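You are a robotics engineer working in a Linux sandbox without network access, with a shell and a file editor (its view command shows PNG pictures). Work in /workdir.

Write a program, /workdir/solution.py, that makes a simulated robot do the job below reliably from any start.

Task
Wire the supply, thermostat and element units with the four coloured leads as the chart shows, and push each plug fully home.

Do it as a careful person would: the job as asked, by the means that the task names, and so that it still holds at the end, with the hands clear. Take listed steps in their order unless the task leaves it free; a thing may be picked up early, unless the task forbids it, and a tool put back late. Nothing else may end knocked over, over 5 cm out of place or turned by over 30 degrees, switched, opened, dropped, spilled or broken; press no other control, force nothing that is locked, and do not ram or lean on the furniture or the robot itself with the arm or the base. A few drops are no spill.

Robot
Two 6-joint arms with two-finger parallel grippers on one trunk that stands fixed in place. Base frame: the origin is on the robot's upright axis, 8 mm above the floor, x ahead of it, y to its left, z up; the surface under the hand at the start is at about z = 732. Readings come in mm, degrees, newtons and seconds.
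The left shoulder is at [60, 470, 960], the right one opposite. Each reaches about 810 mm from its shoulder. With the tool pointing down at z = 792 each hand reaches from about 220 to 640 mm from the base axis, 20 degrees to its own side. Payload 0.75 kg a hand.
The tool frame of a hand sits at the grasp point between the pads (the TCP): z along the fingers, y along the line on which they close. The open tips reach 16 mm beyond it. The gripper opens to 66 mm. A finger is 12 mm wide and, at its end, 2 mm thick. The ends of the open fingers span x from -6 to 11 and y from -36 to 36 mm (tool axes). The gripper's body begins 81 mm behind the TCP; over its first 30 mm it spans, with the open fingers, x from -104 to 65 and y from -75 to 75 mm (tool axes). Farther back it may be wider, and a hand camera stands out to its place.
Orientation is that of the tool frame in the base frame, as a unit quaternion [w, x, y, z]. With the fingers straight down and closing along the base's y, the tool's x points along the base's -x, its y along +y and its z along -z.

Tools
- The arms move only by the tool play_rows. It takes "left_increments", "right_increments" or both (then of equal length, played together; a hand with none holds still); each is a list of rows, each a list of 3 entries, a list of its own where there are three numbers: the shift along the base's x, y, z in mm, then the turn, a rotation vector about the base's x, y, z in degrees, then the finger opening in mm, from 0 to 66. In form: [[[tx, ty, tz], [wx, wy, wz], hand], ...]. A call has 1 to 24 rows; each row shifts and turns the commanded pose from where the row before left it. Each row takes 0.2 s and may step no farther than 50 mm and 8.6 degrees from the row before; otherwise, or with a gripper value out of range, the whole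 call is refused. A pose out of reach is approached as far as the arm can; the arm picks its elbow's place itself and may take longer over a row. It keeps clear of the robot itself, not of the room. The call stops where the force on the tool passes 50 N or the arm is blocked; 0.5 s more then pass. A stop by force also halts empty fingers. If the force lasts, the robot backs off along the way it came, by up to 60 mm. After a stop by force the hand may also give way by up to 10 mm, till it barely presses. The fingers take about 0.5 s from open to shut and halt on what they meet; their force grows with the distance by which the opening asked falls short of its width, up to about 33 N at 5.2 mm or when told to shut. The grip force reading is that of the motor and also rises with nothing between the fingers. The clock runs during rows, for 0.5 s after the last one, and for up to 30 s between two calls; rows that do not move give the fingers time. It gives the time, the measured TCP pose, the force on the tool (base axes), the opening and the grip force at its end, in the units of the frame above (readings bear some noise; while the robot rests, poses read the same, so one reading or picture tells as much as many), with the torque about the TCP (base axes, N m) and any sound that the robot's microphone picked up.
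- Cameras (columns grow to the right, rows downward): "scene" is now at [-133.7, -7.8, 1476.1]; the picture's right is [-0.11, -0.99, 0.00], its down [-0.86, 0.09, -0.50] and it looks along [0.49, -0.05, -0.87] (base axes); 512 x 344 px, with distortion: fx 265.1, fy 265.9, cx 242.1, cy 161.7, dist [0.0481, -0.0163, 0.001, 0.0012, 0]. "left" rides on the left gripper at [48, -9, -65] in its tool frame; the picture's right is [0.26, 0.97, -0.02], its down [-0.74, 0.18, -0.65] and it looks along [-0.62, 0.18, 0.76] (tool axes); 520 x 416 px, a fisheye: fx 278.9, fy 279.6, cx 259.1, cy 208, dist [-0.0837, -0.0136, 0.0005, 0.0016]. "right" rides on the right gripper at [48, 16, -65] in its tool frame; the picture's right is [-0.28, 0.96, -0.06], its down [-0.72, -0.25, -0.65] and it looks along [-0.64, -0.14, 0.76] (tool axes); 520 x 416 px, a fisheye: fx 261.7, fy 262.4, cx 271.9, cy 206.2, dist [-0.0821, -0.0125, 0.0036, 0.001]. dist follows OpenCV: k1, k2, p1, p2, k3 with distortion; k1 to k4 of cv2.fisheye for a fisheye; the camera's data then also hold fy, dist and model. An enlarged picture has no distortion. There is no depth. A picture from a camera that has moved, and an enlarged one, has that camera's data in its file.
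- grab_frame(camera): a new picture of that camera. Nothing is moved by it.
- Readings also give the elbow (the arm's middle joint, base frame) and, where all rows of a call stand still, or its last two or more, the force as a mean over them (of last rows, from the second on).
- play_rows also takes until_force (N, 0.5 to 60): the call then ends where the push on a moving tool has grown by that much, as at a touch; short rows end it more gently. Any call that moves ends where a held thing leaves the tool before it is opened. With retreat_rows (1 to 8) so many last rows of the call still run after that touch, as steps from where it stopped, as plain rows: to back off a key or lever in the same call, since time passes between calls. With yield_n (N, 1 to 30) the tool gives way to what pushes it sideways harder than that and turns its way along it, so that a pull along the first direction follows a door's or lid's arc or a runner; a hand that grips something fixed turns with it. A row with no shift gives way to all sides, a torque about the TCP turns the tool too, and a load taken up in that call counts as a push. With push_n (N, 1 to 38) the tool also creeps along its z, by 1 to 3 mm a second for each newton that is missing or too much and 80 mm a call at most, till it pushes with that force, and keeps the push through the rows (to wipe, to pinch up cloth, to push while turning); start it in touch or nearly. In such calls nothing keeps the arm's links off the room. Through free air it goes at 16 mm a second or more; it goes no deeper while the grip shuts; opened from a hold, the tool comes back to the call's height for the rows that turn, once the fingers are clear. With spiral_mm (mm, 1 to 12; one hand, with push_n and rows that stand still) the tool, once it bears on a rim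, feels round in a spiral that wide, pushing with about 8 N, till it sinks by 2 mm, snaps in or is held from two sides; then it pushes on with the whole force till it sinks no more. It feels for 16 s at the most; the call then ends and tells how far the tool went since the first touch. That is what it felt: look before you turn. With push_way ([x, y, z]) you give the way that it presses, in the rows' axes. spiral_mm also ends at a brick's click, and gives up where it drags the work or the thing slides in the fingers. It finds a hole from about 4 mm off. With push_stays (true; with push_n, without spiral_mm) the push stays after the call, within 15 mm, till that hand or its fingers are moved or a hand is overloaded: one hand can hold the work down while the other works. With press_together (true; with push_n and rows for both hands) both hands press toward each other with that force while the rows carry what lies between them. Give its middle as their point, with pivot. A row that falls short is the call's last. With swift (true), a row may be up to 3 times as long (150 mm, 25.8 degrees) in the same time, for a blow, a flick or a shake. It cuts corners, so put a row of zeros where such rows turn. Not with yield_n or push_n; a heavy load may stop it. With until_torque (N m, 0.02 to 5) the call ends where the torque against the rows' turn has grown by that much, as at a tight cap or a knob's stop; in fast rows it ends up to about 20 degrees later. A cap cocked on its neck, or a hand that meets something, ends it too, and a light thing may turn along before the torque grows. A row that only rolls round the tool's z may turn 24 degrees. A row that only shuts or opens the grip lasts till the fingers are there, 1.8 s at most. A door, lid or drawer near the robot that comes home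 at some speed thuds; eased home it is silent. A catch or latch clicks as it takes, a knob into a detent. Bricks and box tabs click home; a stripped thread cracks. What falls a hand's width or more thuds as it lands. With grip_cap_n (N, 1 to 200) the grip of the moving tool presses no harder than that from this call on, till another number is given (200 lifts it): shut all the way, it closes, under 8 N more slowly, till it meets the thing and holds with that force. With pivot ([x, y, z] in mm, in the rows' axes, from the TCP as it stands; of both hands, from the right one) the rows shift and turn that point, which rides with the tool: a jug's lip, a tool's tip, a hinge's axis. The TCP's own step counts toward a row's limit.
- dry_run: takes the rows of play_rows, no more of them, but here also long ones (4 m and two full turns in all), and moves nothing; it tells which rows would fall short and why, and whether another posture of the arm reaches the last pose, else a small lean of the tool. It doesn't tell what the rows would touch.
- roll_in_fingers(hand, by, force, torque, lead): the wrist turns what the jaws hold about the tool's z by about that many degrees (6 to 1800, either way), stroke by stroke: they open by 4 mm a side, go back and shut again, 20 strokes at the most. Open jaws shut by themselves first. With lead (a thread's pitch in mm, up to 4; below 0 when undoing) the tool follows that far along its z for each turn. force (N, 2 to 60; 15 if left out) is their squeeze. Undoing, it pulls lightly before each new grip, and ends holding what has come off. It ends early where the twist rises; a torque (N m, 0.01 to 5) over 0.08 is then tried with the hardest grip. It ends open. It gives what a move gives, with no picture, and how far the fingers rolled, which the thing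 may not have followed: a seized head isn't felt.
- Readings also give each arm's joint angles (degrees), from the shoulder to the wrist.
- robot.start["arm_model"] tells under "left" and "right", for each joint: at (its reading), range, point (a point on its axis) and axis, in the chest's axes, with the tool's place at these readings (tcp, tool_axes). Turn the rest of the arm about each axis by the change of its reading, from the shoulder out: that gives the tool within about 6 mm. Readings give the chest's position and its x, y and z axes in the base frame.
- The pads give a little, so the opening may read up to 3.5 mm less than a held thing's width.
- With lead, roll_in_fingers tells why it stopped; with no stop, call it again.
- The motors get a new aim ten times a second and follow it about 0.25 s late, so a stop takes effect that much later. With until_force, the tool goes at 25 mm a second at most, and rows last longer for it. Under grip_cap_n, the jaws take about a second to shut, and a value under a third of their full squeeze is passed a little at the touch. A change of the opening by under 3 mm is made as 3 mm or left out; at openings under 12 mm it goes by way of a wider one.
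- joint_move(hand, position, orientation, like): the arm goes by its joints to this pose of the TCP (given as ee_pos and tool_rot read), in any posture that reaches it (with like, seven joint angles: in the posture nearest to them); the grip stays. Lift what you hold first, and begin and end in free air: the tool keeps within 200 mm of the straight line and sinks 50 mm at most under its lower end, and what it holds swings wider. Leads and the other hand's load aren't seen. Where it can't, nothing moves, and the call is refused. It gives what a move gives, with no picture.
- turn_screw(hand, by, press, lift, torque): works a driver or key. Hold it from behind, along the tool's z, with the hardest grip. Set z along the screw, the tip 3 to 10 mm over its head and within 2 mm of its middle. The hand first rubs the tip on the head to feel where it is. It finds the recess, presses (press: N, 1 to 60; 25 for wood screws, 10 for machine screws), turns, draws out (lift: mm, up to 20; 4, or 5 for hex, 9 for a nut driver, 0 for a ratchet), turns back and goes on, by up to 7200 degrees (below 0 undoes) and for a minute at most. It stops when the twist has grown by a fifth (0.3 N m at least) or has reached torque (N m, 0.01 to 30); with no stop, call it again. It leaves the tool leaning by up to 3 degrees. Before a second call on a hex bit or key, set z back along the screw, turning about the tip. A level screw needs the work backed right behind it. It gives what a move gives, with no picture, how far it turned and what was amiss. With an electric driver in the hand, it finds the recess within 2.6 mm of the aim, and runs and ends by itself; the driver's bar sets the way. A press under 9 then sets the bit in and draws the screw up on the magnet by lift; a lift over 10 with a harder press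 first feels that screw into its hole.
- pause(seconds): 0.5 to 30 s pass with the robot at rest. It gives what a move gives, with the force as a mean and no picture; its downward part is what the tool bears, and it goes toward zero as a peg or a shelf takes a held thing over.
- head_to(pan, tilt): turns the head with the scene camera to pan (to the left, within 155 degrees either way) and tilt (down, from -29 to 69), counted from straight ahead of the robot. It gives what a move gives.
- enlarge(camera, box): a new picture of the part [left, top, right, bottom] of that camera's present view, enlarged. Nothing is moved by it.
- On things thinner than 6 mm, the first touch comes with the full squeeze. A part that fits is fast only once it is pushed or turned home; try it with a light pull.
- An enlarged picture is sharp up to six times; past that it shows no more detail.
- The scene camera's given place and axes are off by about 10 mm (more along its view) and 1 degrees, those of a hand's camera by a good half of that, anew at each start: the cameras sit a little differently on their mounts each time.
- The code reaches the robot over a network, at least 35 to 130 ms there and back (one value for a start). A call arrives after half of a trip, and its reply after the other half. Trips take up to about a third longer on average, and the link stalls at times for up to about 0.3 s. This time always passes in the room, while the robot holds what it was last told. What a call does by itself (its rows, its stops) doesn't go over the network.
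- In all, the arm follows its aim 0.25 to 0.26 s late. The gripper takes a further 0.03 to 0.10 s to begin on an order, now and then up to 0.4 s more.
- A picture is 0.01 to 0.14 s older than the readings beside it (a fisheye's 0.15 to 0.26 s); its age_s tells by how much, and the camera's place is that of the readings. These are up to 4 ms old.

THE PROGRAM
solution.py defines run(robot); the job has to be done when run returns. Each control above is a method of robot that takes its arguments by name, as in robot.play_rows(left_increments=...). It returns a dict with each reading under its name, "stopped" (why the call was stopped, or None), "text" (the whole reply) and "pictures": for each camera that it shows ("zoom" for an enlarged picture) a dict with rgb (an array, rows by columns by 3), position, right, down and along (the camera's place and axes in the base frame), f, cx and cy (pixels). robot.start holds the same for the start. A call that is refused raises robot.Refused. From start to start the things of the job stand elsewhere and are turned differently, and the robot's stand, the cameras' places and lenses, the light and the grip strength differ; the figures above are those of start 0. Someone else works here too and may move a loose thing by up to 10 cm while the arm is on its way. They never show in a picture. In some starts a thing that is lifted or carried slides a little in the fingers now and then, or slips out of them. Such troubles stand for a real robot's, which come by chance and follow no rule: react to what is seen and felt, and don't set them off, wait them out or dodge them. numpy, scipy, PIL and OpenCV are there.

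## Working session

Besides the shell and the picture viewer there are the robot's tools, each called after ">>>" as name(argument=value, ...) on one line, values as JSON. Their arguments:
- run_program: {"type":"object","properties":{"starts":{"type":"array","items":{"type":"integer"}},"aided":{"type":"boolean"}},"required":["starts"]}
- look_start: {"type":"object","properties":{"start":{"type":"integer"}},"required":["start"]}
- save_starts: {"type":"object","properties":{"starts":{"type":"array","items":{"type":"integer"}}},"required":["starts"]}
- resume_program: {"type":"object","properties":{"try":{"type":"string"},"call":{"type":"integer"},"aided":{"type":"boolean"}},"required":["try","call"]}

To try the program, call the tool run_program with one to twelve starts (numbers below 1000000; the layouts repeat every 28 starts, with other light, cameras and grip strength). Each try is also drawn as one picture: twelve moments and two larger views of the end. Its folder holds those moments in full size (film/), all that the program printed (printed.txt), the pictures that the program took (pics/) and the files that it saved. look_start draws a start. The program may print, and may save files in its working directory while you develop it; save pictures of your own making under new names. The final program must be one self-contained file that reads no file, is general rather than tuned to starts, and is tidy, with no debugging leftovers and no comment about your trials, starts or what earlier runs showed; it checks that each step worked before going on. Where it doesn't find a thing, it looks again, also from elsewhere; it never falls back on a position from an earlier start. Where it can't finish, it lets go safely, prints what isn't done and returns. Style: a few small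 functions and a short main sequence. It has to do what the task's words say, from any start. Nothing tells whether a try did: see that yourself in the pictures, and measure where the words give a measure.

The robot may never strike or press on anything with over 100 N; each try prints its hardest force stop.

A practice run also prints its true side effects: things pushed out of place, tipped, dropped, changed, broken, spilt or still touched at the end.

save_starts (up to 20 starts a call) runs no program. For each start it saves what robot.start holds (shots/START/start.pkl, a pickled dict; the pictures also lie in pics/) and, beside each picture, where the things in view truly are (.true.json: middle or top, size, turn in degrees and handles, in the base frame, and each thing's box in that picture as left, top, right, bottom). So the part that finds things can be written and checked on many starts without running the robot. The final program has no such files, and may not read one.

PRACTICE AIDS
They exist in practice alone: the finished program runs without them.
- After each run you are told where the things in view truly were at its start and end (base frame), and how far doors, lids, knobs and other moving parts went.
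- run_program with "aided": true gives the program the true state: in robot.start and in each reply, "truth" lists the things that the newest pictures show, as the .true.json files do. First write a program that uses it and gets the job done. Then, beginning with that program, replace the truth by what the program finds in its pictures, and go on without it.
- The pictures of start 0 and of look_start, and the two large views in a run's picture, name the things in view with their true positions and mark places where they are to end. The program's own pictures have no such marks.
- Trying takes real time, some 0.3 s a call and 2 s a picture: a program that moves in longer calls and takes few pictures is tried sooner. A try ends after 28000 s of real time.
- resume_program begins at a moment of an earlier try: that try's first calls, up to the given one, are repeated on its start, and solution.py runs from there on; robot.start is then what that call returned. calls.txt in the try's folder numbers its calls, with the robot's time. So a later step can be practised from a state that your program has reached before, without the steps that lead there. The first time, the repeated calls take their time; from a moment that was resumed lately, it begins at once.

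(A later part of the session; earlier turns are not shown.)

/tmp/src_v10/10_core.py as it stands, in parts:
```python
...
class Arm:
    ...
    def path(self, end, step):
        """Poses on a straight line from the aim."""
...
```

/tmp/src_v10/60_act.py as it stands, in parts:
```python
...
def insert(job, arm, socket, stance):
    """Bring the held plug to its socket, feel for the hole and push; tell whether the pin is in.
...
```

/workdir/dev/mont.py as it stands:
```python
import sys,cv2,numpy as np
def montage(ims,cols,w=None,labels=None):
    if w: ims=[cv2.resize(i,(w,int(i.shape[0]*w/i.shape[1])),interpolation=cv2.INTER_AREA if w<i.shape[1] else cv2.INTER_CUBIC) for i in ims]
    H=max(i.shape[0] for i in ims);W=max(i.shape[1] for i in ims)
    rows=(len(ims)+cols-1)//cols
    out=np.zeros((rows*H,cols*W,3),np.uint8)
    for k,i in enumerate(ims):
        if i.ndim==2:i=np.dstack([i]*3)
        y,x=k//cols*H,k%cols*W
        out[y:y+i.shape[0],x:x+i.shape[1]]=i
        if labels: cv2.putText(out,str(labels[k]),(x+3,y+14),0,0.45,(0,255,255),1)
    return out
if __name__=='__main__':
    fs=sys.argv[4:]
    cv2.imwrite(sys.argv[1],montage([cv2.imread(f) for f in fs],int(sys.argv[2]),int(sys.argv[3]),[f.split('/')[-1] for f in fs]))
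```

>>> run_program(starts=[700,701,702,703,704,705,706,707,708,709,710,711])

```text
start 700: the program ran to its end; ended at 782 s after 657 calls; force stops 0; side effects: none; picture: runs/057_start700/film.png
truly, at the start (base frame, mm): blue lead middle [295.0, 121.0, 735.0]; blue plug middle [250.0, 347.0, 739.0], turned -76.0 degrees; blue plug middle [244.0, -114.0, 739.0], turned -120.0 degrees; red lead middle [440.0, 189.0, 736.0]; red plug middle [435.0, 354.0, 739.0], turned -49.0 degrees; red plug middle [477.0, 29.0, 739.0], turned -172.0 degrees; green lead middle [357.0, 36.0, 735.0]; green plug middle [358.0, 275.0, 739.0], turned -47.0 degrees; green plug middle [290.0, -190.0, 739.0], turned -75.0 degrees; brown lead middle [414.0, -73.0, 737.0]; brown plug middle [395.0, 98.0, 739.0], turned -81.0 degrees; brown plug middle [538.0, -221.0, 739.0], turned -75.0 degrees
truly, at the end (base frame, mm): blue lead middle [467.0, 42.0, 776.0]; blue plug middle [493.0, 227.0, 777.0], turned 92.0 degrees; blue plug middle [513.0, -102.0, 777.0], turned 93.0 degrees; red lead middle [417.0, -15.0, 758.0]; red plug middle [505.0, 38.0, 777.0], turned -84.0 degrees; red plug middle [510.0, -58.0, 777.0], turned 95.0 degrees; green lead middle [412.0, 8.0, 752.0]; green plug middle [496.0, 183.0, 777.0], turned 32.0 degrees; green plug middle [516.0, -147.0, 777.0], turned -163.0 degrees; brown lead middle [401.0, 168.0, 753.0]; brown plug middle [491.0, 272.0, 777.0], turned 77.0 degrees; brown plug middle [502.0, 87.0, 777.0], turned 95.0 degrees
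All eight plugs are home.

start 701: the program ran to its end; ended at 749 s after 621 calls; force stops 0; side effects: none; picture: runs/057_start701/film.png
truly, at the start (base frame, mm): blue lead middle [227.0, -91.0, 744.0]; blue plug middle [218.0, 133.0, 748.0], turned -61.0 degrees; blue plug middle [248.0, -328.0, 748.0], turned -155.0 degrees; red lead middle [277.0, 18.0, 745.0]; red plug middle [299.0, 169.0, 748.0], turned -120.0 degrees; red plug middle [331.0, -133.0, 748.0], turned -146.0 degrees; green lead middle [452.0, 2.0, 745.0]; green plug middle [475.0, 239.0, 748.0], turned -148.0 degrees; green plug middle [429.0, -224.0, 748.0], turned -55.0 degrees; brown lead middle [405.0, -153.0, 744.0]; brown plug middle [448.0, 37.0, 748.0], turned -100.0 degrees; brown plug middle [362.0, -343.0, 748.0], turned -94.0 degrees
truly, at the end (base frame, mm): blue lead middle [388.0, -54.0, 763.0]; blue plug middle [492.0, 111.0, 783.0], turned 81.0 degrees; blue plug middle [479.0, -219.0, 783.0], turned -87.0 degrees; red lead middle [393.0, -124.0, 769.0]; red plug middle [485.0, -77.0, 783.0], turned 1.0 degrees; red plug middle [481.0, -177.0, 783.0], turned -130.0 degrees; green lead middle [388.0, -87.0, 759.0]; green plug middle [491.0, 69.0, 783.0], turned -64.0 degrees; green plug middle [477.0, -260.0, 783.0], turned 94.0 degrees; brown lead middle [395.0, 65.0, 763.0]; brown plug middle [494.0, 153.0, 783.0], turned 34.0 degrees; brown plug middle [487.0, -30.0, 783.0], turned 174.0 degrees; burnt heating element middle [676.0, 513.0, 986.0], turned -92.0 degrees
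All eight plugs are home.

start 702: the program ran to its end; ended at 710 s after 614 calls; force stops 1, the hardest at 50 N; side effects: none; picture: runs/057_start702/film.png
truly, at the start (base frame, mm): blue lead middle [232.0, 22.0, 737.0]; blue plug middle [294.0, 236.0, 741.0], turned -68.0 degrees; blue plug middle [247.0, -221.0, 741.0], turned -126.0 degrees; red lead middle [292.0, 28.0, 737.0]; red plug middle [312.0, 193.0, 741.0], turned 13.0 degrees; red plug middle [289.0, -135.0, 741.0], turned -130.0 degrees; green lead middle [350.0, 61.0, 737.0]; green plug middle [421.0, 295.0, 741.0], turned 83.0 degrees; green plug middle [297.0, -175.0, 741.0], turned -57.0 degrees; brown lead middle [409.0, -86.0, 737.0]; brown plug middle [475.0, 89.0, 741.0], turned -141.0 degrees; brown plug middle [399.0, -275.0, 741.0], turned 4.0 degrees; wiring chart middle [739.0, -68.0, 875.0], turned -97.0 degrees
truly, at the end (base frame, mm): blue lead middle [388.0, -22.0, 759.0]; blue plug middle [491.0, 145.0, 778.0], turned -90.0 degrees; blue plug middle [481.0, -185.0, 779.0], turned 70.0 degrees; red lead middle [394.0, -84.0, 764.0]; red plug middle [486.0, -45.0, 778.0], turned 32.0 degrees; red plug middle [483.0, -141.0, 778.0], turned 119.0 degrees; green lead middle [390.0, -68.0, 755.0]; green plug middle [489.0, 100.0, 778.0], turned -32.0 degrees; green plug middle [481.0, -230.0, 778.0], turned -111.0 degrees; brown lead middle [393.0, 94.0, 756.0]; brown plug middle [492.0, 189.0, 778.0], turned -92.0 degrees; brown plug middle [487.0, 4.0, 778.0], turned -91.0 degrees
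Trying again: stopped in row 1 (left hand): the force on the tool passed its limit at 50 N (the readings are from after the stop); the commanded pose is now the measured one.
All eight plugs are home.

start 703: the program ran to its end; ended at 559 s after 527 calls; force stops 0; side effects: none; picture: runs/057_start703/film.png
truly, at the start (base frame, mm): blue lead middle [258.0, 65.0, 753.0]; blue plug middle [298.0, 293.0, 757.0], turned -67.0 degrees; blue plug middle [251.0, -172.0, 757.0], turned -102.0 degrees; red lead middle [413.0, 125.0, 754.0]; red plug middle [407.0, 291.0, 757.0], turned 172.0 degrees; red plug middle [429.0, -40.0, 757.0], turned -80.0 degrees; green lead middle [344.0, 13.0, 753.0]; green plug middle [356.0, 256.0, 757.0], turned 80.0 degrees; green plug middle [294.0, -223.0, 757.0], turned -116.0 degrees; brown lead middle [398.0, -9.0, 753.0]; brown plug middle [441.0, 171.0, 757.0], turned -106.0 degrees; brown plug middle [385.0, -182.0, 757.0], turned -17.0 degrees; wiring chart middle [707.0, -117.0, 889.0], turned -96.0 degrees
truly, at the end (base frame, mm): blue lead middle [388.0, 24.0, 772.0]; blue plug middle [502.0, 178.0, 793.0], turned -81.0 degrees; blue plug middle [470.0, -150.0, 793.0], turned -167.0 degrees; red lead middle [390.0, -49.0, 773.0]; red plug middle [484.0, -10.0, 793.0], turned -95.0 degrees; red plug middle [474.0, -107.0, 793.0], turned 85.0 degrees; green lead middle [385.0, -22.0, 770.0]; green plug middle [498.0, 135.0, 793.0], turned -83.0 degrees; green plug middle [465.0, -193.0, 793.0], turned 180.0 degrees; brown lead middle [408.0, 119.0, 770.0]; brown plug middle [506.0, 222.0, 793.0], turned -8.0 degrees; brown plug middle [488.0, 38.0, 793.0], turned 125.0 degrees
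Trying again: stopped in row 5 (left hand): the held thing left the tool; the commanded pose is now the measured one.
All eight plugs are home.

start 704: the program ran to its end; ended at 801 s after 719 calls; force stops 0; side effects: none; picture: runs/057_start704/film.png
truly, at the start (base frame, mm): blue lead middle [325.0, -33.0, 743.0]; blue plug middle [279.0, 198.0, 745.0], turned -108.0 degrees; blue plug middle [294.0, -254.0, 745.0], turned -119.0 degrees; red lead middle [393.0, -73.0, 741.0]; red plug middle [356.0, 52.0, 745.0], turned -46.0 degrees; red plug middle [344.0, -205.0, 745.0], turned -164.0 degrees; green lead middle [423.0, -1.0, 741.0]; green plug middle [350.0, 234.0, 745.0], turned 24.0 degrees; green plug middle [496.0, -235.0, 745.0], turned 133.0 degrees; brown lead middle [518.0, 63.0, 741.0]; brown plug middle [466.0, 236.0, 745.0], turned -78.0 degrees; brown plug middle [485.0, -123.0, 745.0], turned -87.0 degrees
truly, at the end (base frame, mm): blue lead middle [448.0, -45.0, 755.0]; blue plug middle [532.0, 131.0, 781.0], turned 57.0 degrees; blue plug middle [544.0, -199.0, 781.0], turned -88.0 degrees; red lead middle [476.0, -98.0, 769.0]; red plug middle [538.0, -58.0, 781.0], turned 91.0 degrees; red plug middle [542.0, -155.0, 781.0], turned -108.0 degrees; green lead middle [444.0, -83.0, 756.0]; green plug middle [533.0, 88.0, 781.0], turned 46.0 degrees; green plug middle [545.0, -242.0, 781.0], turned -121.0 degrees; brown lead middle [463.0, 53.0, 758.0]; brown plug middle [530.0, 174.0, 781.0], turned -46.0 degrees; brown plug middle [537.0, -10.0, 781.0], turned 94.0 degrees
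All eight plugs are home.

start 705: the program ran to its end; ended at 595 s after 518 calls; force stops 0; side effects: none; picture: runs/057_start705/film.png
truly, at the start (base frame, mm): blue lead middle [228.0, 46.0, 735.0]; blue plug middle [296.0, 266.0, 739.0], turned -131.0 degrees; blue plug middle [237.0, -194.0, 739.0], turned -30.0 degrees; red lead middle [325.0, 138.0, 737.0]; red plug middle [361.0, 296.0, 739.0], turned -67.0 degrees; red plug middle [244.0, -4.0, 739.0], turned 165.0 degrees; green lead middle [301.0, -27.0, 735.0]; green plug middle [340.0, 216.0, 739.0], turned 58.0 degrees; green plug middle [263.0, -271.0, 739.0], turned -121.0 degrees; brown lead middle [356.0, 20.0, 735.0]; brown plug middle [446.0, 185.0, 739.0], turned 172.0 degrees; brown plug middle [309.0, -165.0, 739.0], turned -93.0 degrees
truly, at the end (base frame, mm): blue lead middle [436.0, -20.0, 770.0]; blue plug middle [491.0, 160.0, 776.0], turned 67.0 degrees; blue plug middle [487.0, -170.0, 776.0], turned -94.0 degrees; red lead middle [458.0, -121.0, 778.0]; red plug middle [488.0, -29.0, 776.0], turned -89.0 degrees; red plug middle [488.0, -126.0, 776.0], turned 89.0 degrees; green lead middle [392.0, -49.0, 751.0]; green plug middle [490.0, 116.0, 776.0], turned 61.0 degrees; green plug middle [487.0, -214.0, 776.0], turned 140.0 degrees; brown lead middle [396.0, 115.0, 753.0]; brown plug middle [491.0, 204.0, 776.0], turned 48.0 degrees; brown plug middle [489.0, 19.0, 776.0], turned 93.0 degrees
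All eight plugs are home.

start 706: the program ran to its end; ended at 544 s after 484 calls; force stops 0; side effects: none; picture: runs/057_start706/film.png
truly, at the start (base frame, mm): blue lead middle [320.0, 36.0, 752.0]; blue plug middle [318.0, 275.0, 755.0], turned -28.0 degrees; blue plug middle [251.0, -195.0, 755.0], turned -75.0 degrees; red lead middle [362.0, 28.0, 752.0]; red plug middle [363.0, 191.0, 755.0], turned -137.0 degrees; red plug middle [334.0, -134.0, 755.0], turned -60.0 degrees; green lead middle [425.0, 10.0, 753.0]; green plug middle [517.0, 222.0, 755.0], turned -168.0 degrees; green plug middle [328.0, -198.0, 755.0], turned -63.0 degrees; brown lead middle [434.0, 63.0, 752.0]; brown plug middle [400.0, 254.0, 755.0], turned -57.0 degrees; brown plug middle [461.0, -130.0, 755.0], turned 69.0 degrees
truly, at the end (base frame, mm): blue lead middle [447.0, 26.0, 769.0]; blue plug middle [547.0, 188.0, 791.0], turned 35.0 degrees; blue plug middle [540.0, -141.0, 791.0], turned -17.0 degrees; red lead middle [452.0, -44.0, 779.0]; red plug middle [543.0, 0.0, 791.0], turned -91.0 degrees; red plug middle [541.0, -100.0, 791.0], turned -166.0 degrees; green lead middle [447.0, -18.0, 767.0]; green plug middle [545.0, 146.0, 791.0], turned -24.0 degrees; green plug middle [539.0, -184.0, 791.0], turned 174.0 degrees; brown lead middle [453.0, 136.0, 770.0]; brown plug middle [548.0, 230.0, 791.0], turned -39.0 degrees; brown plug middle [544.0, 47.0, 791.0], turned 91.0 degrees
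All eight plugs are home.

start 707: the program ran to its end; ended at 618 s after 602 calls; force stops 0; side effects: none; picture: runs/057_start707/film.png
truly, at the start (base frame, mm): blue lead middle [219.0, 18.0, 746.0]; blue plug middle [235.0, 247.0, 750.0], turned -76.0 degrees; blue plug middle [234.0, -223.0, 750.0], turned -50.0 degrees; red lead middle [289.0, 56.0, 747.0]; red plug middle [246.0, 212.0, 750.0], turned -80.0 degrees; red plug middle [287.0, -107.0, 750.0], turned -103.0 degrees; green lead middle [394.0, -36.0, 746.0]; green plug middle [292.0, 159.0, 750.0], turned -85.0 degrees; green plug middle [391.0, -277.0, 750.0], turned -148.0 degrees; brown lead middle [449.0, -17.0, 746.0]; brown plug middle [446.0, 170.0, 750.0], turned -132.0 degrees; brown plug middle [420.0, -200.0, 750.0], turned -86.0 degrees; wiring chart middle [726.0, -41.0, 879.0], turned -89.0 degrees
truly, at the end (base frame, mm): blue lead middle [384.0, -7.0, 764.0]; blue plug middle [484.0, 160.0, 786.0], turned 154.0 degrees; blue plug middle [479.0, -170.0, 786.0], turned -97.0 degrees; red lead middle [390.0, -74.0, 774.0]; red plug middle [481.0, -29.0, 786.0], turned -134.0 degrees; red plug middle [480.0, -128.0, 786.0], turned 154.0 degrees; green lead middle [385.0, -47.0, 762.0]; green plug middle [483.0, 117.0, 786.0], turned 24.0 degrees; green plug middle [478.0, -213.0, 786.0], turned -130.0 degrees; brown lead middle [392.0, 117.0, 764.0]; brown plug middle [485.0, 202.0, 786.0], turned -85.0 degrees; brown plug middle [482.0, 18.0, 786.0], turned 179.0 degrees
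All eight plugs are home.

start 708: the program ran to its end; ended at 722 s after 690 calls; force stops 1, the hardest at 50 N; side effects: none; picture: runs/057_start708/film.png
truly, at the start (base frame, mm): blue lead middle [318.0, -56.0, 735.0]; blue plug middle [268.0, 171.0, 739.0], turned -51.0 degrees; blue plug middle [258.0, -274.0, 739.0], turned 174.0 degrees; red lead middle [346.0, -70.0, 739.0]; red plug middle [363.0, 92.0, 739.0], turned -113.0 degrees; red plug middle [325.0, -231.0, 740.0], turned -84.0 degrees; green lead middle [352.0, 42.0, 735.0]; green plug middle [326.0, 275.0, 739.0], turned -23.0 degrees; green plug middle [404.0, -182.0, 739.0], turned -143.0 degrees; brown lead middle [470.0, -81.0, 736.0]; brown plug middle [379.0, 78.0, 739.0], turned -27.0 degrees; brown plug middle [448.0, -248.0, 739.0], turned -86.0 degrees
truly, at the end (base frame, mm): blue lead middle [449.0, -11.0, 752.0]; blue plug middle [542.0, 156.0, 775.0], turned -74.0 degrees; blue plug middle [548.0, -173.0, 775.0], turned 34.0 degrees; red lead middle [472.0, -66.0, 755.0]; red plug middle [545.0, -32.0, 775.0], turned -89.0 degrees; red plug middle [547.0, -131.0, 775.0], turned 105.0 degrees; green lead middle [465.0, -58.0, 753.0]; green plug middle [543.0, 114.0, 775.0], turned 77.0 degrees; green plug middle [548.0, -216.0, 775.0], turned 105.0 degrees; brown lead middle [467.0, 76.0, 758.0]; brown plug middle [541.0, 199.0, 775.0], turned 92.0 degrees; brown plug middle [544.0, 15.0, 775.0], turned -90.0 degrees
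All eight plugs are home.

start 709: the program ran to its end; ended at 680 s after 652 calls; force stops 0; side effects: none; picture: runs/057_start709/film.png
truly, at the start (base frame, mm): blue lead middle [405.0, 71.0, 746.0]; blue plug middle [280.0, 266.0, 749.0], turned -95.0 degrees; blue plug middle [476.0, -159.0, 749.0], turned -29.0 degrees; red lead middle [264.0, 73.0, 746.0]; red plug middle [246.0, 233.0, 749.0], turned -58.0 degrees; red plug middle [286.0, -90.0, 749.0], turned 168.0 degrees; green lead middle [321.0, 57.0, 746.0]; green plug middle [401.0, 277.0, 749.0], turned -132.0 degrees; green plug middle [328.0, -183.0, 749.0], turned -102.0 degrees; brown lead middle [425.0, -24.0, 746.0]; brown plug middle [470.0, 166.0, 749.0], turned 107.0 degrees; brown plug middle [401.0, -215.0, 749.0], turned -61.0 degrees
truly, at the end (base frame, mm): blue lead middle [419.0, 12.0, 760.0]; blue plug middle [517.0, 179.0, 785.0], turned -38.0 degrees; blue plug middle [509.0, -151.0, 785.0], turned 99.0 degrees; red lead middle [421.0, -59.0, 769.0]; red plug middle [512.0, -9.0, 785.0], turned 95.0 degrees; red plug middle [510.0, -108.0, 785.0], turned 104.0 degrees; green lead middle [418.0, -20.0, 762.0]; green plug middle [516.0, 137.0, 785.0], turned 11.0 degrees; green plug middle [507.0, -193.0, 785.0], turned 144.0 degrees; brown lead middle [421.0, 134.0, 768.0]; brown plug middle [518.0, 222.0, 785.0], turned -92.0 degrees; brown plug middle [514.0, 38.0, 785.0], turned -91.0 degrees
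All eight plugs are home.

start 710: the simulator could not run this start; take another

start 711: the program ran to its end; ended at 672 s after 595 calls; force stops 0; side effects: none; picture: runs/057_start711/film.png
truly, at the start (base frame, mm): blue lead middle [298.0, 15.0, 736.0]; blue plug middle [194.0, 216.0, 740.0], turned -16.0 degrees; blue plug middle [317.0, -218.0, 740.0], turned -90.0 degrees; red lead middle [344.0, -4.0, 736.0]; red plug middle [318.0, 151.0, 740.0], turned -50.0 degrees; red plug middle [277.0, -133.0, 740.0], turned -144.0 degrees; green lead middle [405.0, 39.0, 737.0]; green plug middle [358.0, 273.0, 740.0], turned 118.0 degrees; green plug middle [506.0, -163.0, 740.0], turned 28.0 degrees; brown lead middle [393.0, 126.0, 737.0]; brown plug middle [312.0, 302.0, 740.0], turned -58.0 degrees; brown plug middle [415.0, -59.0, 740.0], turned -95.0 degrees
truly, at the end (base frame, mm): blue lead middle [454.0, 48.0, 774.0]; blue plug middle [486.0, 189.0, 776.0], turned -87.0 degrees; blue plug middle [514.0, -140.0, 776.0], turned -144.0 degrees; red lead middle [465.0, -66.0, 757.0]; red plug middle [502.0, 0.0, 776.0], turned -85.0 degrees; red plug middle [510.0, -97.0, 776.0], turned -91.0 degrees; green lead middle [421.0, -38.0, 752.0]; green plug middle [489.0, 145.0, 776.0], turned 56.0 degrees; green plug middle [517.0, -183.0, 776.0], turned -156.0 degrees; brown lead middle [393.0, 135.0, 755.0]; brown plug middle [482.0, 232.0, 776.0], turned 35.0 degrees; brown plug middle [497.0, 48.0, 776.0], turned 99.0 degrees
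All eight plugs are home.
```

```bash
cd /workdir; cat > dev/t55.py <<'E'
"""last socket views of runs"""
import sys,glob,cv2,numpy as np
sys.path.insert(0,'dev');from mont import montage
ims=[]
for d in sys.argv[1:]:
    im=cv2.imread(sorted(glob.glob(d+'/film/*.png'))[-1]);h,w=im.shape[:2]
    ims.append(im[int(.14*h):int(.68*h),int(.27*w):int(.73*w)])
cv2.imwrite('view/m.png',montage(ims,4,370,labels=[d[-3:] for d in sys.argv[1:]]))
E
python3 dev/t55.py runs/057_start70? runs/057_start711; python3 dev/mont.py view/n.png 3 400 $(ls -tr runs/057_start708/pics/*zoom.png | sort -t/ -k4 -n | tail -3)
```

```text
(no output)
```

View /workdir/view/m.png

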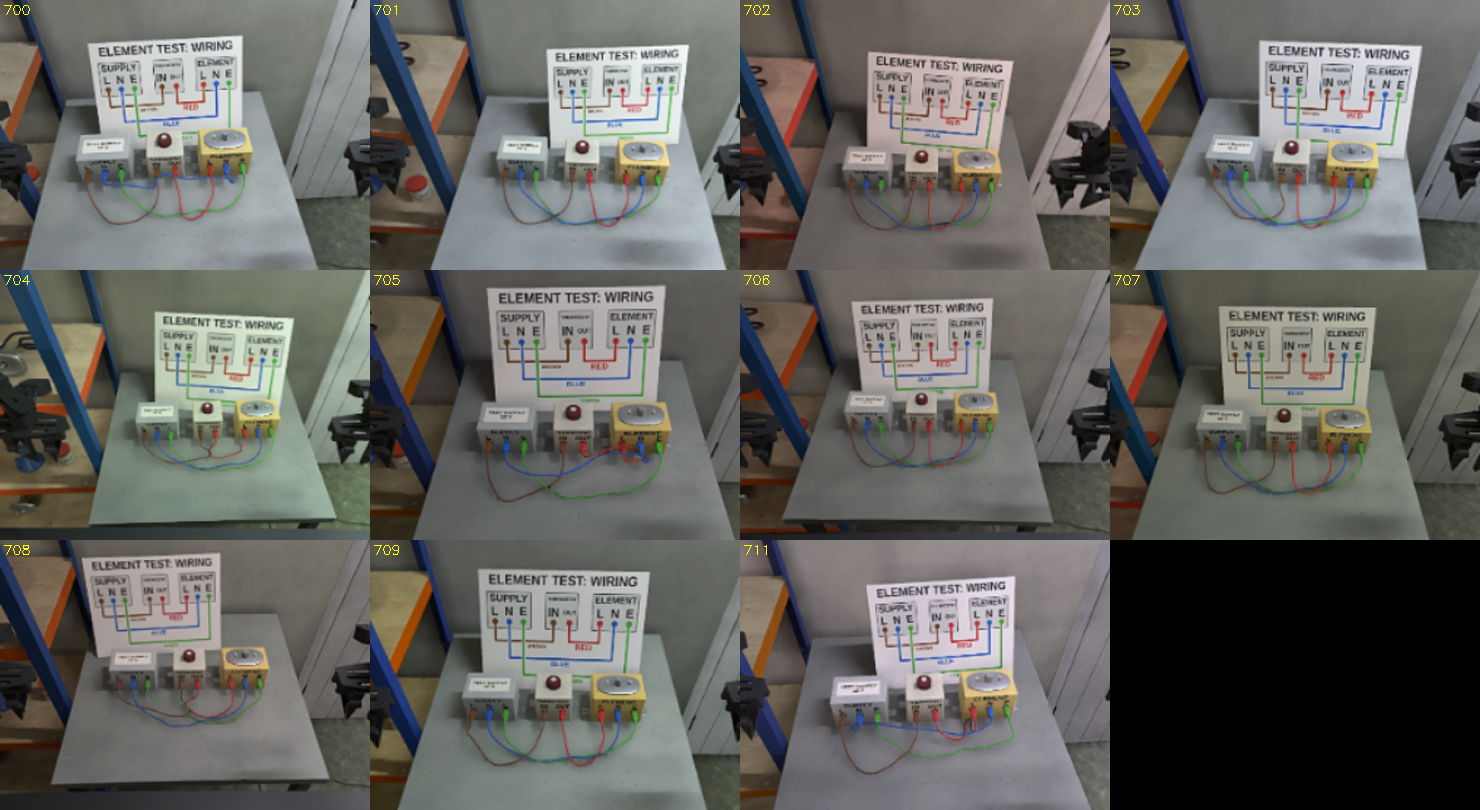

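View /workdir/view/n.png

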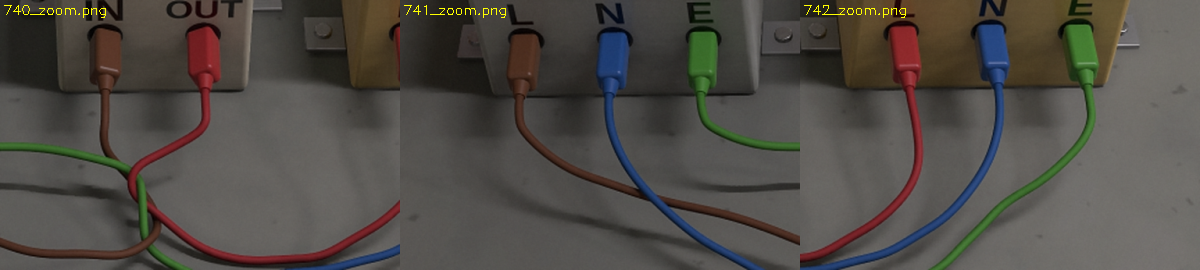

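>>> run_program(starts=[712,713,714,715,716,717,718,719,720,721,722,723])

```text
start 712: the program ran to its end; ended at 492 s after 466 calls; force stops 0; side effects: none; picture: runs/058_start712/film.png
truly, at the start (base frame, mm): blue lead middle [314.0, -100.0, 750.0]; blue plug middle [286.0, 138.0, 754.0], turned -31.0 degrees; blue plug middle [306.0, -332.0, 754.0], turned -30.0 degrees; red lead middle [314.0, -65.0, 752.0]; red plug middle [335.0, 100.0, 754.0], turned 74.0 degrees; red plug middle [275.0, -226.0, 754.0], turned -135.0 degrees; green lead middle [354.0, -57.0, 750.0]; green plug middle [384.0, 182.0, 754.0], turned -41.0 degrees; green plug middle [351.0, -301.0, 754.0], turned -89.0 degrees; brown lead middle [390.0, -23.0, 750.0]; brown plug middle [408.0, 170.0, 754.0], turned -29.0 degrees; brown plug middle [432.0, -210.0, 754.0], turned -125.0 degrees
truly, at the end (base frame, mm): blue lead middle [414.0, -76.0, 769.0]; blue plug middle [520.0, 85.0, 791.0], turned -54.0 degrees; blue plug middle [504.0, -245.0, 791.0], turned -8.0 degrees; red lead middle [417.0, -146.0, 779.0]; red plug middle [511.0, -104.0, 791.0], turned -95.0 degrees; red plug middle [506.0, -201.0, 791.0], turned 105.0 degrees; green lead middle [412.0, -118.0, 767.0]; green plug middle [518.0, 41.0, 791.0], turned -91.0 degrees; green plug middle [501.0, -288.0, 791.0], turned -161.0 degrees; brown lead middle [422.0, 42.0, 768.0]; brown plug middle [522.0, 128.0, 791.0], turned 43.0 degrees; brown plug middle [513.0, -56.0, 791.0], turned 135.0 degrees
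All eight plugs are home.

start 713: the program ran to its end; ended at 546 s after 519 calls; force stops 0; side effects: none; picture: runs/058_start713/film.png
truly, at the start (base frame, mm): blue lead middle [296.0, -6.0, 746.0]; blue plug middle [232.0, 198.0, 750.0], turned -86.0 degrees; blue plug middle [235.0, -232.0, 750.0], turned -125.0 degrees; red lead middle [461.0, 34.0, 749.0]; red plug middle [504.0, 189.0, 750.0], turned 175.0 degrees; red plug middle [397.0, -93.0, 751.0], turned -44.0 degrees; green lead middle [364.0, 52.0, 746.0]; green plug middle [358.0, 297.0, 750.0], turned -21.0 degrees; green plug middle [369.0, -193.0, 750.0], turned -86.0 degrees; brown lead middle [480.0, -53.0, 747.0]; brown plug middle [400.0, 118.0, 750.0], turned -98.0 degrees; brown plug middle [481.0, -237.0, 750.0], turned -37.0 degrees; wiring chart middle [737.0, 36.0, 880.0], turned -91.0 degrees
truly, at the end (base frame, mm): blue lead middle [411.0, -2.0, 763.0]; blue plug middle [506.0, 166.0, 785.0], turned -90.0 degrees; blue plug middle [511.0, -163.0, 785.0], turned -91.0 degrees; red lead middle [437.0, -51.0, 768.0]; red plug middle [509.0, -22.0, 785.0], turned -90.0 degrees; red plug middle [510.0, -121.0, 785.0], turned -89.0 degrees; green lead middle [413.0, -43.0, 761.0]; green plug middle [506.0, 124.0, 785.0], turned 53.0 degrees; green plug middle [512.0, -206.0, 785.0], turned 133.0 degrees; brown lead middle [420.0, 96.0, 763.0]; brown plug middle [505.0, 209.0, 785.0], turned -49.0 degrees; brown plug middle [508.0, 25.0, 785.0], turned 177.0 degrees
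All eight plugs are home.

start 714: the program ran to its end; ended at 613 s after 572 calls; force stops 0; side effects: none; picture: runs/058_start714/film.png
truly, at the start (base frame, mm): blue lead middle [278.0, 0.0, 735.0]; blue plug middle [260.0, 239.0, 738.0], turned -63.0 degrees; blue plug middle [253.0, -229.0, 738.0], turned -53.0 degrees; red lead middle [309.0, 4.0, 736.0]; red plug middle [295.0, 167.0, 738.0], turned 23.0 degrees; red plug middle [266.0, -148.0, 739.0], turned -122.0 degrees; green lead middle [446.0, -36.0, 735.0]; green plug middle [350.0, 187.0, 738.0], turned 175.0 degrees; green plug middle [502.0, -266.0, 738.0], turned -47.0 degrees; brown lead middle [429.0, 73.0, 735.0]; brown plug middle [399.0, 258.0, 738.0], turned -118.0 degrees; brown plug middle [404.0, -118.0, 738.0], turned -83.0 degrees; wiring chart middle [712.0, 93.0, 859.0], turned -80.0 degrees
truly, at the end (base frame, mm): blue lead middle [406.0, -14.0, 751.0]; blue plug middle [487.0, 153.0, 774.0], turned -58.0 degrees; blue plug middle [506.0, -177.0, 774.0], turned 170.0 degrees; red lead middle [438.0, -100.0, 752.0]; red plug middle [498.0, -35.0, 774.0], turned -70.0 degrees; red plug middle [503.0, -135.0, 774.0], turned -87.0 degrees; green lead middle [405.0, -60.0, 749.0]; green plug middle [489.0, 111.0, 774.0], turned 15.0 degrees; green plug middle [508.0, -218.0, 774.0], turned -152.0 degrees; brown lead middle [396.0, 94.0, 751.0]; brown plug middle [485.0, 195.0, 774.0], turned -58.0 degrees; brown plug middle [495.0, 11.0, 774.0], turned -139.0 degrees; burnt heating element middle [629.0, 571.0, 972.0], turned -87.0 degrees
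All eight plugs are home.

start 715: the program ran to its end; ended at 597 s after 531 calls; force stops 0; side effects: none; picture: runs/058_start715/film.png
truly, at the start (base frame, mm): blue lead middle [269.0, 47.0, 747.0]; blue plug middle [228.0, 280.0, 751.0], turned -37.0 degrees; blue plug middle [204.0, -172.0, 751.0], turned -88.0 degrees; red lead middle [359.0, 95.0, 747.0]; red plug middle [321.0, 249.0, 751.0], turned -171.0 degrees; red plug middle [317.0, -60.0, 751.0], turned -134.0 degrees; green lead middle [413.0, 52.0, 747.0]; green plug middle [441.0, 292.0, 751.0], turned -10.0 degrees; green plug middle [416.0, -193.0, 751.0], turned -41.0 degrees; brown lead middle [465.0, 7.0, 747.0]; brown plug middle [454.0, 180.0, 751.0], turned -69.0 degrees; brown plug middle [436.0, -147.0, 751.0], turned -67.0 degrees; wiring chart middle [705.0, 12.0, 883.0], turned -89.0 degrees
truly, at the end (base frame, mm): blue lead middle [380.0, 41.0, 764.0]; blue plug middle [480.0, 204.0, 788.0], turned 36.0 degrees; blue plug middle [476.0, -126.0, 788.0], turned -101.0 degrees; red lead middle [385.0, -32.0, 773.0]; red plug middle [477.0, 14.0, 788.0], turned -88.0 degrees; red plug middle [476.0, -82.0, 788.0], turned 90.0 degrees; green lead middle [381.0, -4.0, 762.0]; green plug middle [479.0, 159.0, 788.0], turned 45.0 degrees; green plug middle [475.0, -171.0, 788.0], turned -170.0 degrees; brown lead middle [390.0, 138.0, 774.0]; brown plug middle [480.0, 248.0, 788.0], turned -124.0 degrees; brown plug middle [478.0, 64.0, 788.0], turned 38.0 degrees
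All eight plugs are home.

start 716: the program ran to its end; ended at 647 s after 577 calls; force stops 0; side effects: none; picture: runs/058_start716/film.png
truly, at the start (base frame, mm): blue lead middle [254.0, 45.0, 736.0]; blue plug middle [286.0, 252.0, 741.0], turned 23.0 degrees; blue plug middle [221.0, -174.0, 740.0], turned -135.0 degrees; red lead middle [337.0, 16.0, 738.0]; red plug middle [349.0, 182.0, 740.0], turned -98.0 degrees; red plug middle [332.0, -149.0, 740.0], turned 169.0 degrees; green lead middle [397.0, -35.0, 736.0]; green plug middle [379.0, 180.0, 740.0], turned -107.0 degrees; green plug middle [406.0, -255.0, 740.0], turned 51.0 degrees; brown lead middle [453.0, -90.0, 736.0]; brown plug middle [477.0, 103.0, 740.0], turned -33.0 degrees; brown plug middle [436.0, -283.0, 740.0], turned -133.0 degrees
truly, at the end (base frame, mm): blue lead middle [441.0, -70.0, 774.0]; blue plug middle [510.0, 113.0, 776.0], turned 86.0 degrees; blue plug middle [470.0, -214.0, 776.0], turned 65.0 degrees; red lead middle [391.0, -114.0, 763.0]; red plug middle [487.0, -74.0, 776.0], turned 12.0 degrees; red plug middle [476.0, -172.0, 776.0], turned 123.0 degrees; green lead middle [390.0, -83.0, 752.0]; green plug middle [505.0, 70.0, 776.0], turned 32.0 degrees; green plug middle [465.0, -257.0, 776.0], turned 91.0 degrees; brown lead middle [409.0, 80.0, 754.0]; brown plug middle [515.0, 155.0, 776.0], turned 57.0 degrees; brown plug middle [493.0, -27.0, 776.0], turned -100.0 degrees
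All eight plugs are home.

start 717: the program ran to its end; ended at 578 s after 499 calls; force stops 0; side effects: none; picture: runs/058_start717/film.png
truly, at the start (base frame, mm): blue lead middle [299.0, -49.0, 748.0]; blue plug middle [262.0, 166.0, 752.0], turned -117.0 degrees; blue plug middle [318.0, -258.0, 752.0], turned 5.0 degrees; red lead middle [344.0, 6.0, 748.0]; red plug middle [335.0, 170.0, 752.0], turned -48.0 degrees; red plug middle [318.0, -155.0, 752.0], turned -58.0 degrees; green lead middle [454.0, -32.0, 748.0]; green plug middle [437.0, 206.0, 752.0], turned -50.0 degrees; green plug middle [506.0, -269.0, 752.0], turned -40.0 degrees; brown lead middle [459.0, -167.0, 749.0]; brown plug middle [510.0, 16.0, 752.0], turned -123.0 degrees; brown plug middle [440.0, -361.0, 752.0], turned -120.0 degrees
truly, at the end (base frame, mm): blue lead middle [434.0, -89.0, 767.0]; blue plug middle [523.0, 81.0, 788.0], turned 134.0 degrees; blue plug middle [537.0, -248.0, 788.0], turned 114.0 degrees; red lead middle [442.0, -156.0, 775.0]; red plug middle [531.0, -107.0, 788.0], turned -101.0 degrees; red plug middle [535.0, -205.0, 788.0], turned 113.0 degrees; green lead middle [436.0, -131.0, 763.0]; green plug middle [525.0, 39.0, 788.0], turned -85.0 degrees; green plug middle [539.0, -291.0, 788.0], turned 109.0 degrees; brown lead middle [430.0, 32.0, 767.0]; brown plug middle [522.0, 125.0, 788.0], turned -71.0 degrees; brown plug middle [529.0, -59.0, 788.0], turned -90.0 degrees; burnt heating element middle [673.0, 498.0, 986.0], turned -88.0 degrees
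All eight plugs are home.

start 718: the program ran to its end; ended at 584 s after 534 calls; force stops 0; side effects: none; picture: runs/058_start718/film.png
truly, at the start (base frame, mm): blue lead middle [233.0, -66.0, 739.0]; blue plug middle [196.0, 166.0, 743.0], turned 83.0 degrees; blue plug middle [266.0, -299.0, 743.0], turned -9.0 degrees; red lead middle [341.0, 50.0, 741.0]; red plug middle [349.0, 213.0, 743.0], turned 141.0 degrees; red plug middle [293.0, -105.0, 743.0], turned -109.0 degrees; green lead middle [307.0, 50.0, 739.0]; green plug middle [252.0, 289.0, 743.0], turned -17.0 degrees; green plug middle [362.0, -190.0, 743.0], turned 107.0 degrees; brown lead middle [443.0, 44.0, 739.0]; brown plug middle [378.0, 212.0, 743.0], turned -110.0 degrees; brown plug middle [382.0, -125.0, 743.0], turned -66.0 degrees; wiring chart middle [740.0, 29.0, 860.0], turned -85.0 degrees
truly, at the end (base frame, mm): blue lead middle [456.0, 47.0, 788.0]; blue plug middle [479.0, 192.0, 780.0], turned 94.0 degrees; blue plug middle [500.0, -137.0, 780.0], turned 95.0 degrees; red lead middle [405.0, -46.0, 760.0]; red plug middle [491.0, 4.0, 779.0], turned -84.0 degrees; red plug middle [497.0, -94.0, 779.0], turned 110.0 degrees; green lead middle [396.0, -23.0, 757.0]; green plug middle [482.0, 149.0, 779.0], turned 23.0 degrees; green plug middle [503.0, -180.0, 779.0], turned 126.0 degrees; brown lead middle [386.0, 137.0, 758.0]; brown plug middle [476.0, 235.0, 779.0], turned -40.0 degrees; brown plug middle [488.0, 51.0, 779.0], turned 104.0 degrees
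All eight plugs are home.

start 719: the program ran to its end; ended at 656 s after 593 calls; force stops 0; side effects: none; picture: runs/058_start719/film.png
truly, at the start (base frame, mm): blue lead middle [251.0, -7.0, 738.0]; blue plug middle [333.0, 207.0, 742.0], turned -94.0 degrees; blue plug middle [300.0, -225.0, 742.0], turned -84.0 degrees; red lead middle [429.0, 61.0, 739.0]; red plug middle [363.0, 195.0, 742.0], turned 42.0 degrees; red plug middle [359.0, -49.0, 742.0], turned 140.0 degrees; green lead middle [493.0, -14.0, 738.0]; green plug middle [516.0, 228.0, 742.0], turned -107.0 degrees; green plug middle [448.0, -252.0, 742.0], turned 36.0 degrees; brown lead middle [451.0, 55.0, 738.0]; brown plug middle [419.0, 232.0, 742.0], turned -41.0 degrees; brown plug middle [404.0, -131.0, 742.0], turned 169.0 degrees
truly, at the end (base frame, mm): blue lead middle [432.0, -45.0, 754.0]; blue plug middle [524.0, 126.0, 777.0], turned 67.0 degrees; blue plug middle [536.0, -204.0, 777.0], turned 121.0 degrees; red lead middle [456.0, -104.0, 759.0]; red plug middle [531.0, -62.0, 778.0], turned -85.0 degrees; red plug middle [535.0, -162.0, 778.0], turned -88.0 degrees; green lead middle [443.0, -86.0, 753.0]; green plug middle [525.0, 83.0, 777.0], turned 65.0 degrees; green plug middle [538.0, -246.0, 777.0], turned 148.0 degrees; brown lead middle [441.0, 49.0, 757.0]; brown plug middle [522.0, 168.0, 777.0], turned -3.0 degrees; brown plug middle [529.0, -16.0, 777.0], turned -89.0 degrees
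All eight plugs are home.

start 720: the program ran to its end; ended at 539 s after 501 calls; force stops 0; side effects: none; picture: runs/058_start720/film.png
truly, at the start (base frame, mm): blue lead middle [228.0, -15.0, 742.0]; blue plug middle [283.0, 212.0, 746.0], turned -51.0 degrees; blue plug middle [260.0, -254.0, 746.0], turned -151.0 degrees; red lead middle [414.0, 108.0, 743.0]; red plug middle [438.0, 253.0, 746.0], turned -78.0 degrees; red plug middle [427.0, -52.0, 746.0], turned -140.0 degrees; green lead middle [405.0, 7.0, 743.0]; green plug middle [341.0, 215.0, 746.0], turned -35.0 degrees; green plug middle [369.0, -233.0, 746.0], turned 28.0 degrees; brown lead middle [438.0, -26.0, 746.0]; brown plug middle [462.0, 159.0, 746.0], turned -104.0 degrees; brown plug middle [447.0, -222.0, 746.0], turned -12.0 degrees
truly, at the end (base frame, mm): blue lead middle [413.0, 14.0, 761.0]; blue plug middle [514.0, 177.0, 784.0], turned 43.0 degrees; blue plug middle [507.0, -153.0, 784.0], turned 70.0 degrees; red lead middle [426.0, -43.0, 763.0]; red plug middle [511.0, -12.0, 784.0], turned 88.0 degrees; red plug middle [508.0, -109.0, 784.0], turned 121.0 degrees; green lead middle [424.0, -48.0, 765.0]; green plug middle [513.0, 133.0, 784.0], turned -31.0 degrees; green plug middle [506.0, -197.0, 784.0], turned 137.0 degrees; brown lead middle [432.0, 100.0, 768.0]; brown plug middle [516.0, 221.0, 784.0], turned 64.0 degrees; brown plug middle [512.0, 36.0, 784.0], turned -147.0 degrees
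Trying again: stopped in row 8 (left hand): the held thing left the tool; the commanded pose is now the measured one.
All eight plugs are home.

start 721: the program ran to its end; ended at 606 s after 533 calls; force stops 0; side effects: none; picture: runs/058_start721/film.png
truly, at the start (base frame, mm): blue lead middle [257.0, -88.0, 740.0]; blue plug middle [276.0, 154.0, 744.0], turned -54.0 degrees; blue plug middle [184.0, -315.0, 744.0], turned 56.0 degrees; red lead middle [348.0, -129.0, 743.0]; red plug middle [410.0, 21.0, 744.0], turned -55.0 degrees; red plug middle [270.0, -266.0, 744.0], turned -170.0 degrees; green lead middle [458.0, -51.0, 740.0]; green plug middle [480.0, 193.0, 744.0], turned 36.0 degrees; green plug middle [430.0, -290.0, 744.0], turned -142.0 degrees; brown lead middle [358.0, 7.0, 740.0]; brown plug middle [378.0, 201.0, 744.0], turned -76.0 degrees; brown plug middle [360.0, -187.0, 744.0], turned 105.0 degrees
truly, at the end (base frame, mm): blue lead middle [390.0, -32.0, 760.0]; blue plug middle [504.0, 125.0, 779.0], turned -92.0 degrees; blue plug middle [471.0, -203.0, 780.0], turned -76.0 degrees; red lead middle [395.0, -94.0, 760.0]; red plug middle [485.0, -63.0, 779.0], turned 12.0 degrees; red plug middle [476.0, -161.0, 779.0], turned 106.0 degrees; green lead middle [391.0, -69.0, 757.0]; green plug middle [500.0, 82.0, 779.0], turned -71.0 degrees; green plug middle [467.0, -246.0, 779.0], turned 131.0 degrees; brown lead middle [403.0, 84.0, 758.0]; brown plug middle [508.0, 167.0, 779.0], turned -71.0 degrees; brown plug middle [490.0, -16.0, 779.0], turned 85.0 degrees
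All eight plugs are home.

start 722: the program ran to its end; ended at 449 s after 414 calls; force stops 0; side effects: none; picture: runs/058_start722/film.png
truly, at the start (base frame, mm): blue lead middle [320.0, 36.0, 754.0]; blue plug middle [331.0, 255.0, 757.0], turned -90.0 degrees; blue plug middle [285.0, -200.0, 757.0], turned 178.0 degrees; red lead middle [351.0, 50.0, 753.0]; red plug middle [343.0, 210.0, 757.0], turned -9.0 degrees; red plug middle [288.0, -93.0, 757.0], turned 103.0 degrees; green lead middle [418.0, 58.0, 753.0]; green plug middle [419.0, 294.0, 757.0], turned -52.0 degrees; green plug middle [422.0, -172.0, 757.0], turned -71.0 degrees; brown lead middle [337.0, 1.0, 757.0]; brown plug middle [440.0, 126.0, 757.0], turned -166.0 degrees; brown plug middle [382.0, -170.0, 757.0], turned -122.0 degrees
truly, at the end (base frame, mm): blue lead middle [457.0, 57.0, 779.0]; blue plug middle [532.0, 198.0, 794.0], turned -97.0 degrees; blue plug middle [516.0, -131.0, 794.0], turned 87.0 degrees; red lead middle [430.0, -31.0, 778.0]; red plug middle [523.0, 9.0, 794.0], turned -92.0 degrees; red plug middle [518.0, -87.0, 794.0], turned 88.0 degrees; green lead middle [426.0, -13.0, 768.0]; green plug middle [530.0, 154.0, 794.0], turned 12.0 degrees; green plug middle [514.0, -176.0, 794.0], turned -115.0 degrees; brown lead middle [435.0, 157.0, 771.0]; brown plug middle [535.0, 243.0, 794.0], turned -35.0 degrees; brown plug middle [525.0, 58.0, 794.0], turned 90.0 degrees
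All eight plugs are home.

start 723: the program ran to its end; ended at 585 s after 565 calls; force stops 0; side effects: none; picture: runs/058_start723/film.png
truly, at the start (base frame, mm): blue lead middle [321.0, 53.0, 747.0]; blue plug middle [272.0, 275.0, 751.0], turned -52.0 degrees; blue plug middle [290.0, -157.0, 751.0], turned -65.0 degrees; red lead middle [453.0, 15.0, 749.0]; red plug middle [412.0, 173.0, 751.0], turned -96.0 degrees; red plug middle [502.0, -142.0, 751.0], turned 82.0 degrees; green lead middle [415.0, 107.0, 747.0]; green plug middle [442.0, 349.0, 751.0], turned 2.0 degrees; green plug middle [398.0, -137.0, 751.0], turned -57.0 degrees; brown lead middle [492.0, 77.0, 748.0]; brown plug middle [493.0, 272.0, 751.0], turned 168.0 degrees; brown plug middle [461.0, -113.0, 751.0], turned -115.0 degrees
truly, at the end (base frame, mm): blue lead middle [436.0, 61.0, 766.0]; blue plug middle [539.0, 228.0, 789.0], turned -61.0 degrees; blue plug middle [532.0, -102.0, 789.0], turned 42.0 degrees; red lead middle [445.0, -4.0, 772.0]; red plug middle [535.0, 38.0, 789.0], turned -91.0 degrees; red plug middle [533.0, -58.0, 789.0], turned -92.0 degrees; green lead middle [438.0, 20.0, 764.0]; green plug middle [538.0, 183.0, 789.0], turned -71.0 degrees; green plug middle [531.0, -147.0, 789.0], turned 159.0 degrees; brown lead middle [470.0, 142.0, 779.0]; brown plug middle [540.0, 272.0, 789.0], turned 3.0 degrees; brown plug middle [536.0, 88.0, 789.0], turned -156.0 degrees
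All eight plugs are home.
```

```bash
cd /workdir && cmp solution.py /tmp/final_v10.py && echo same && wc -l solution.py && python3 dev/t55.py runs/058_start7* && ls -la view/m.png
```

```text
same
1347 solution.py
-rw-r--r-- 1 agent agent 1534355 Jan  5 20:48 view/m.png
```

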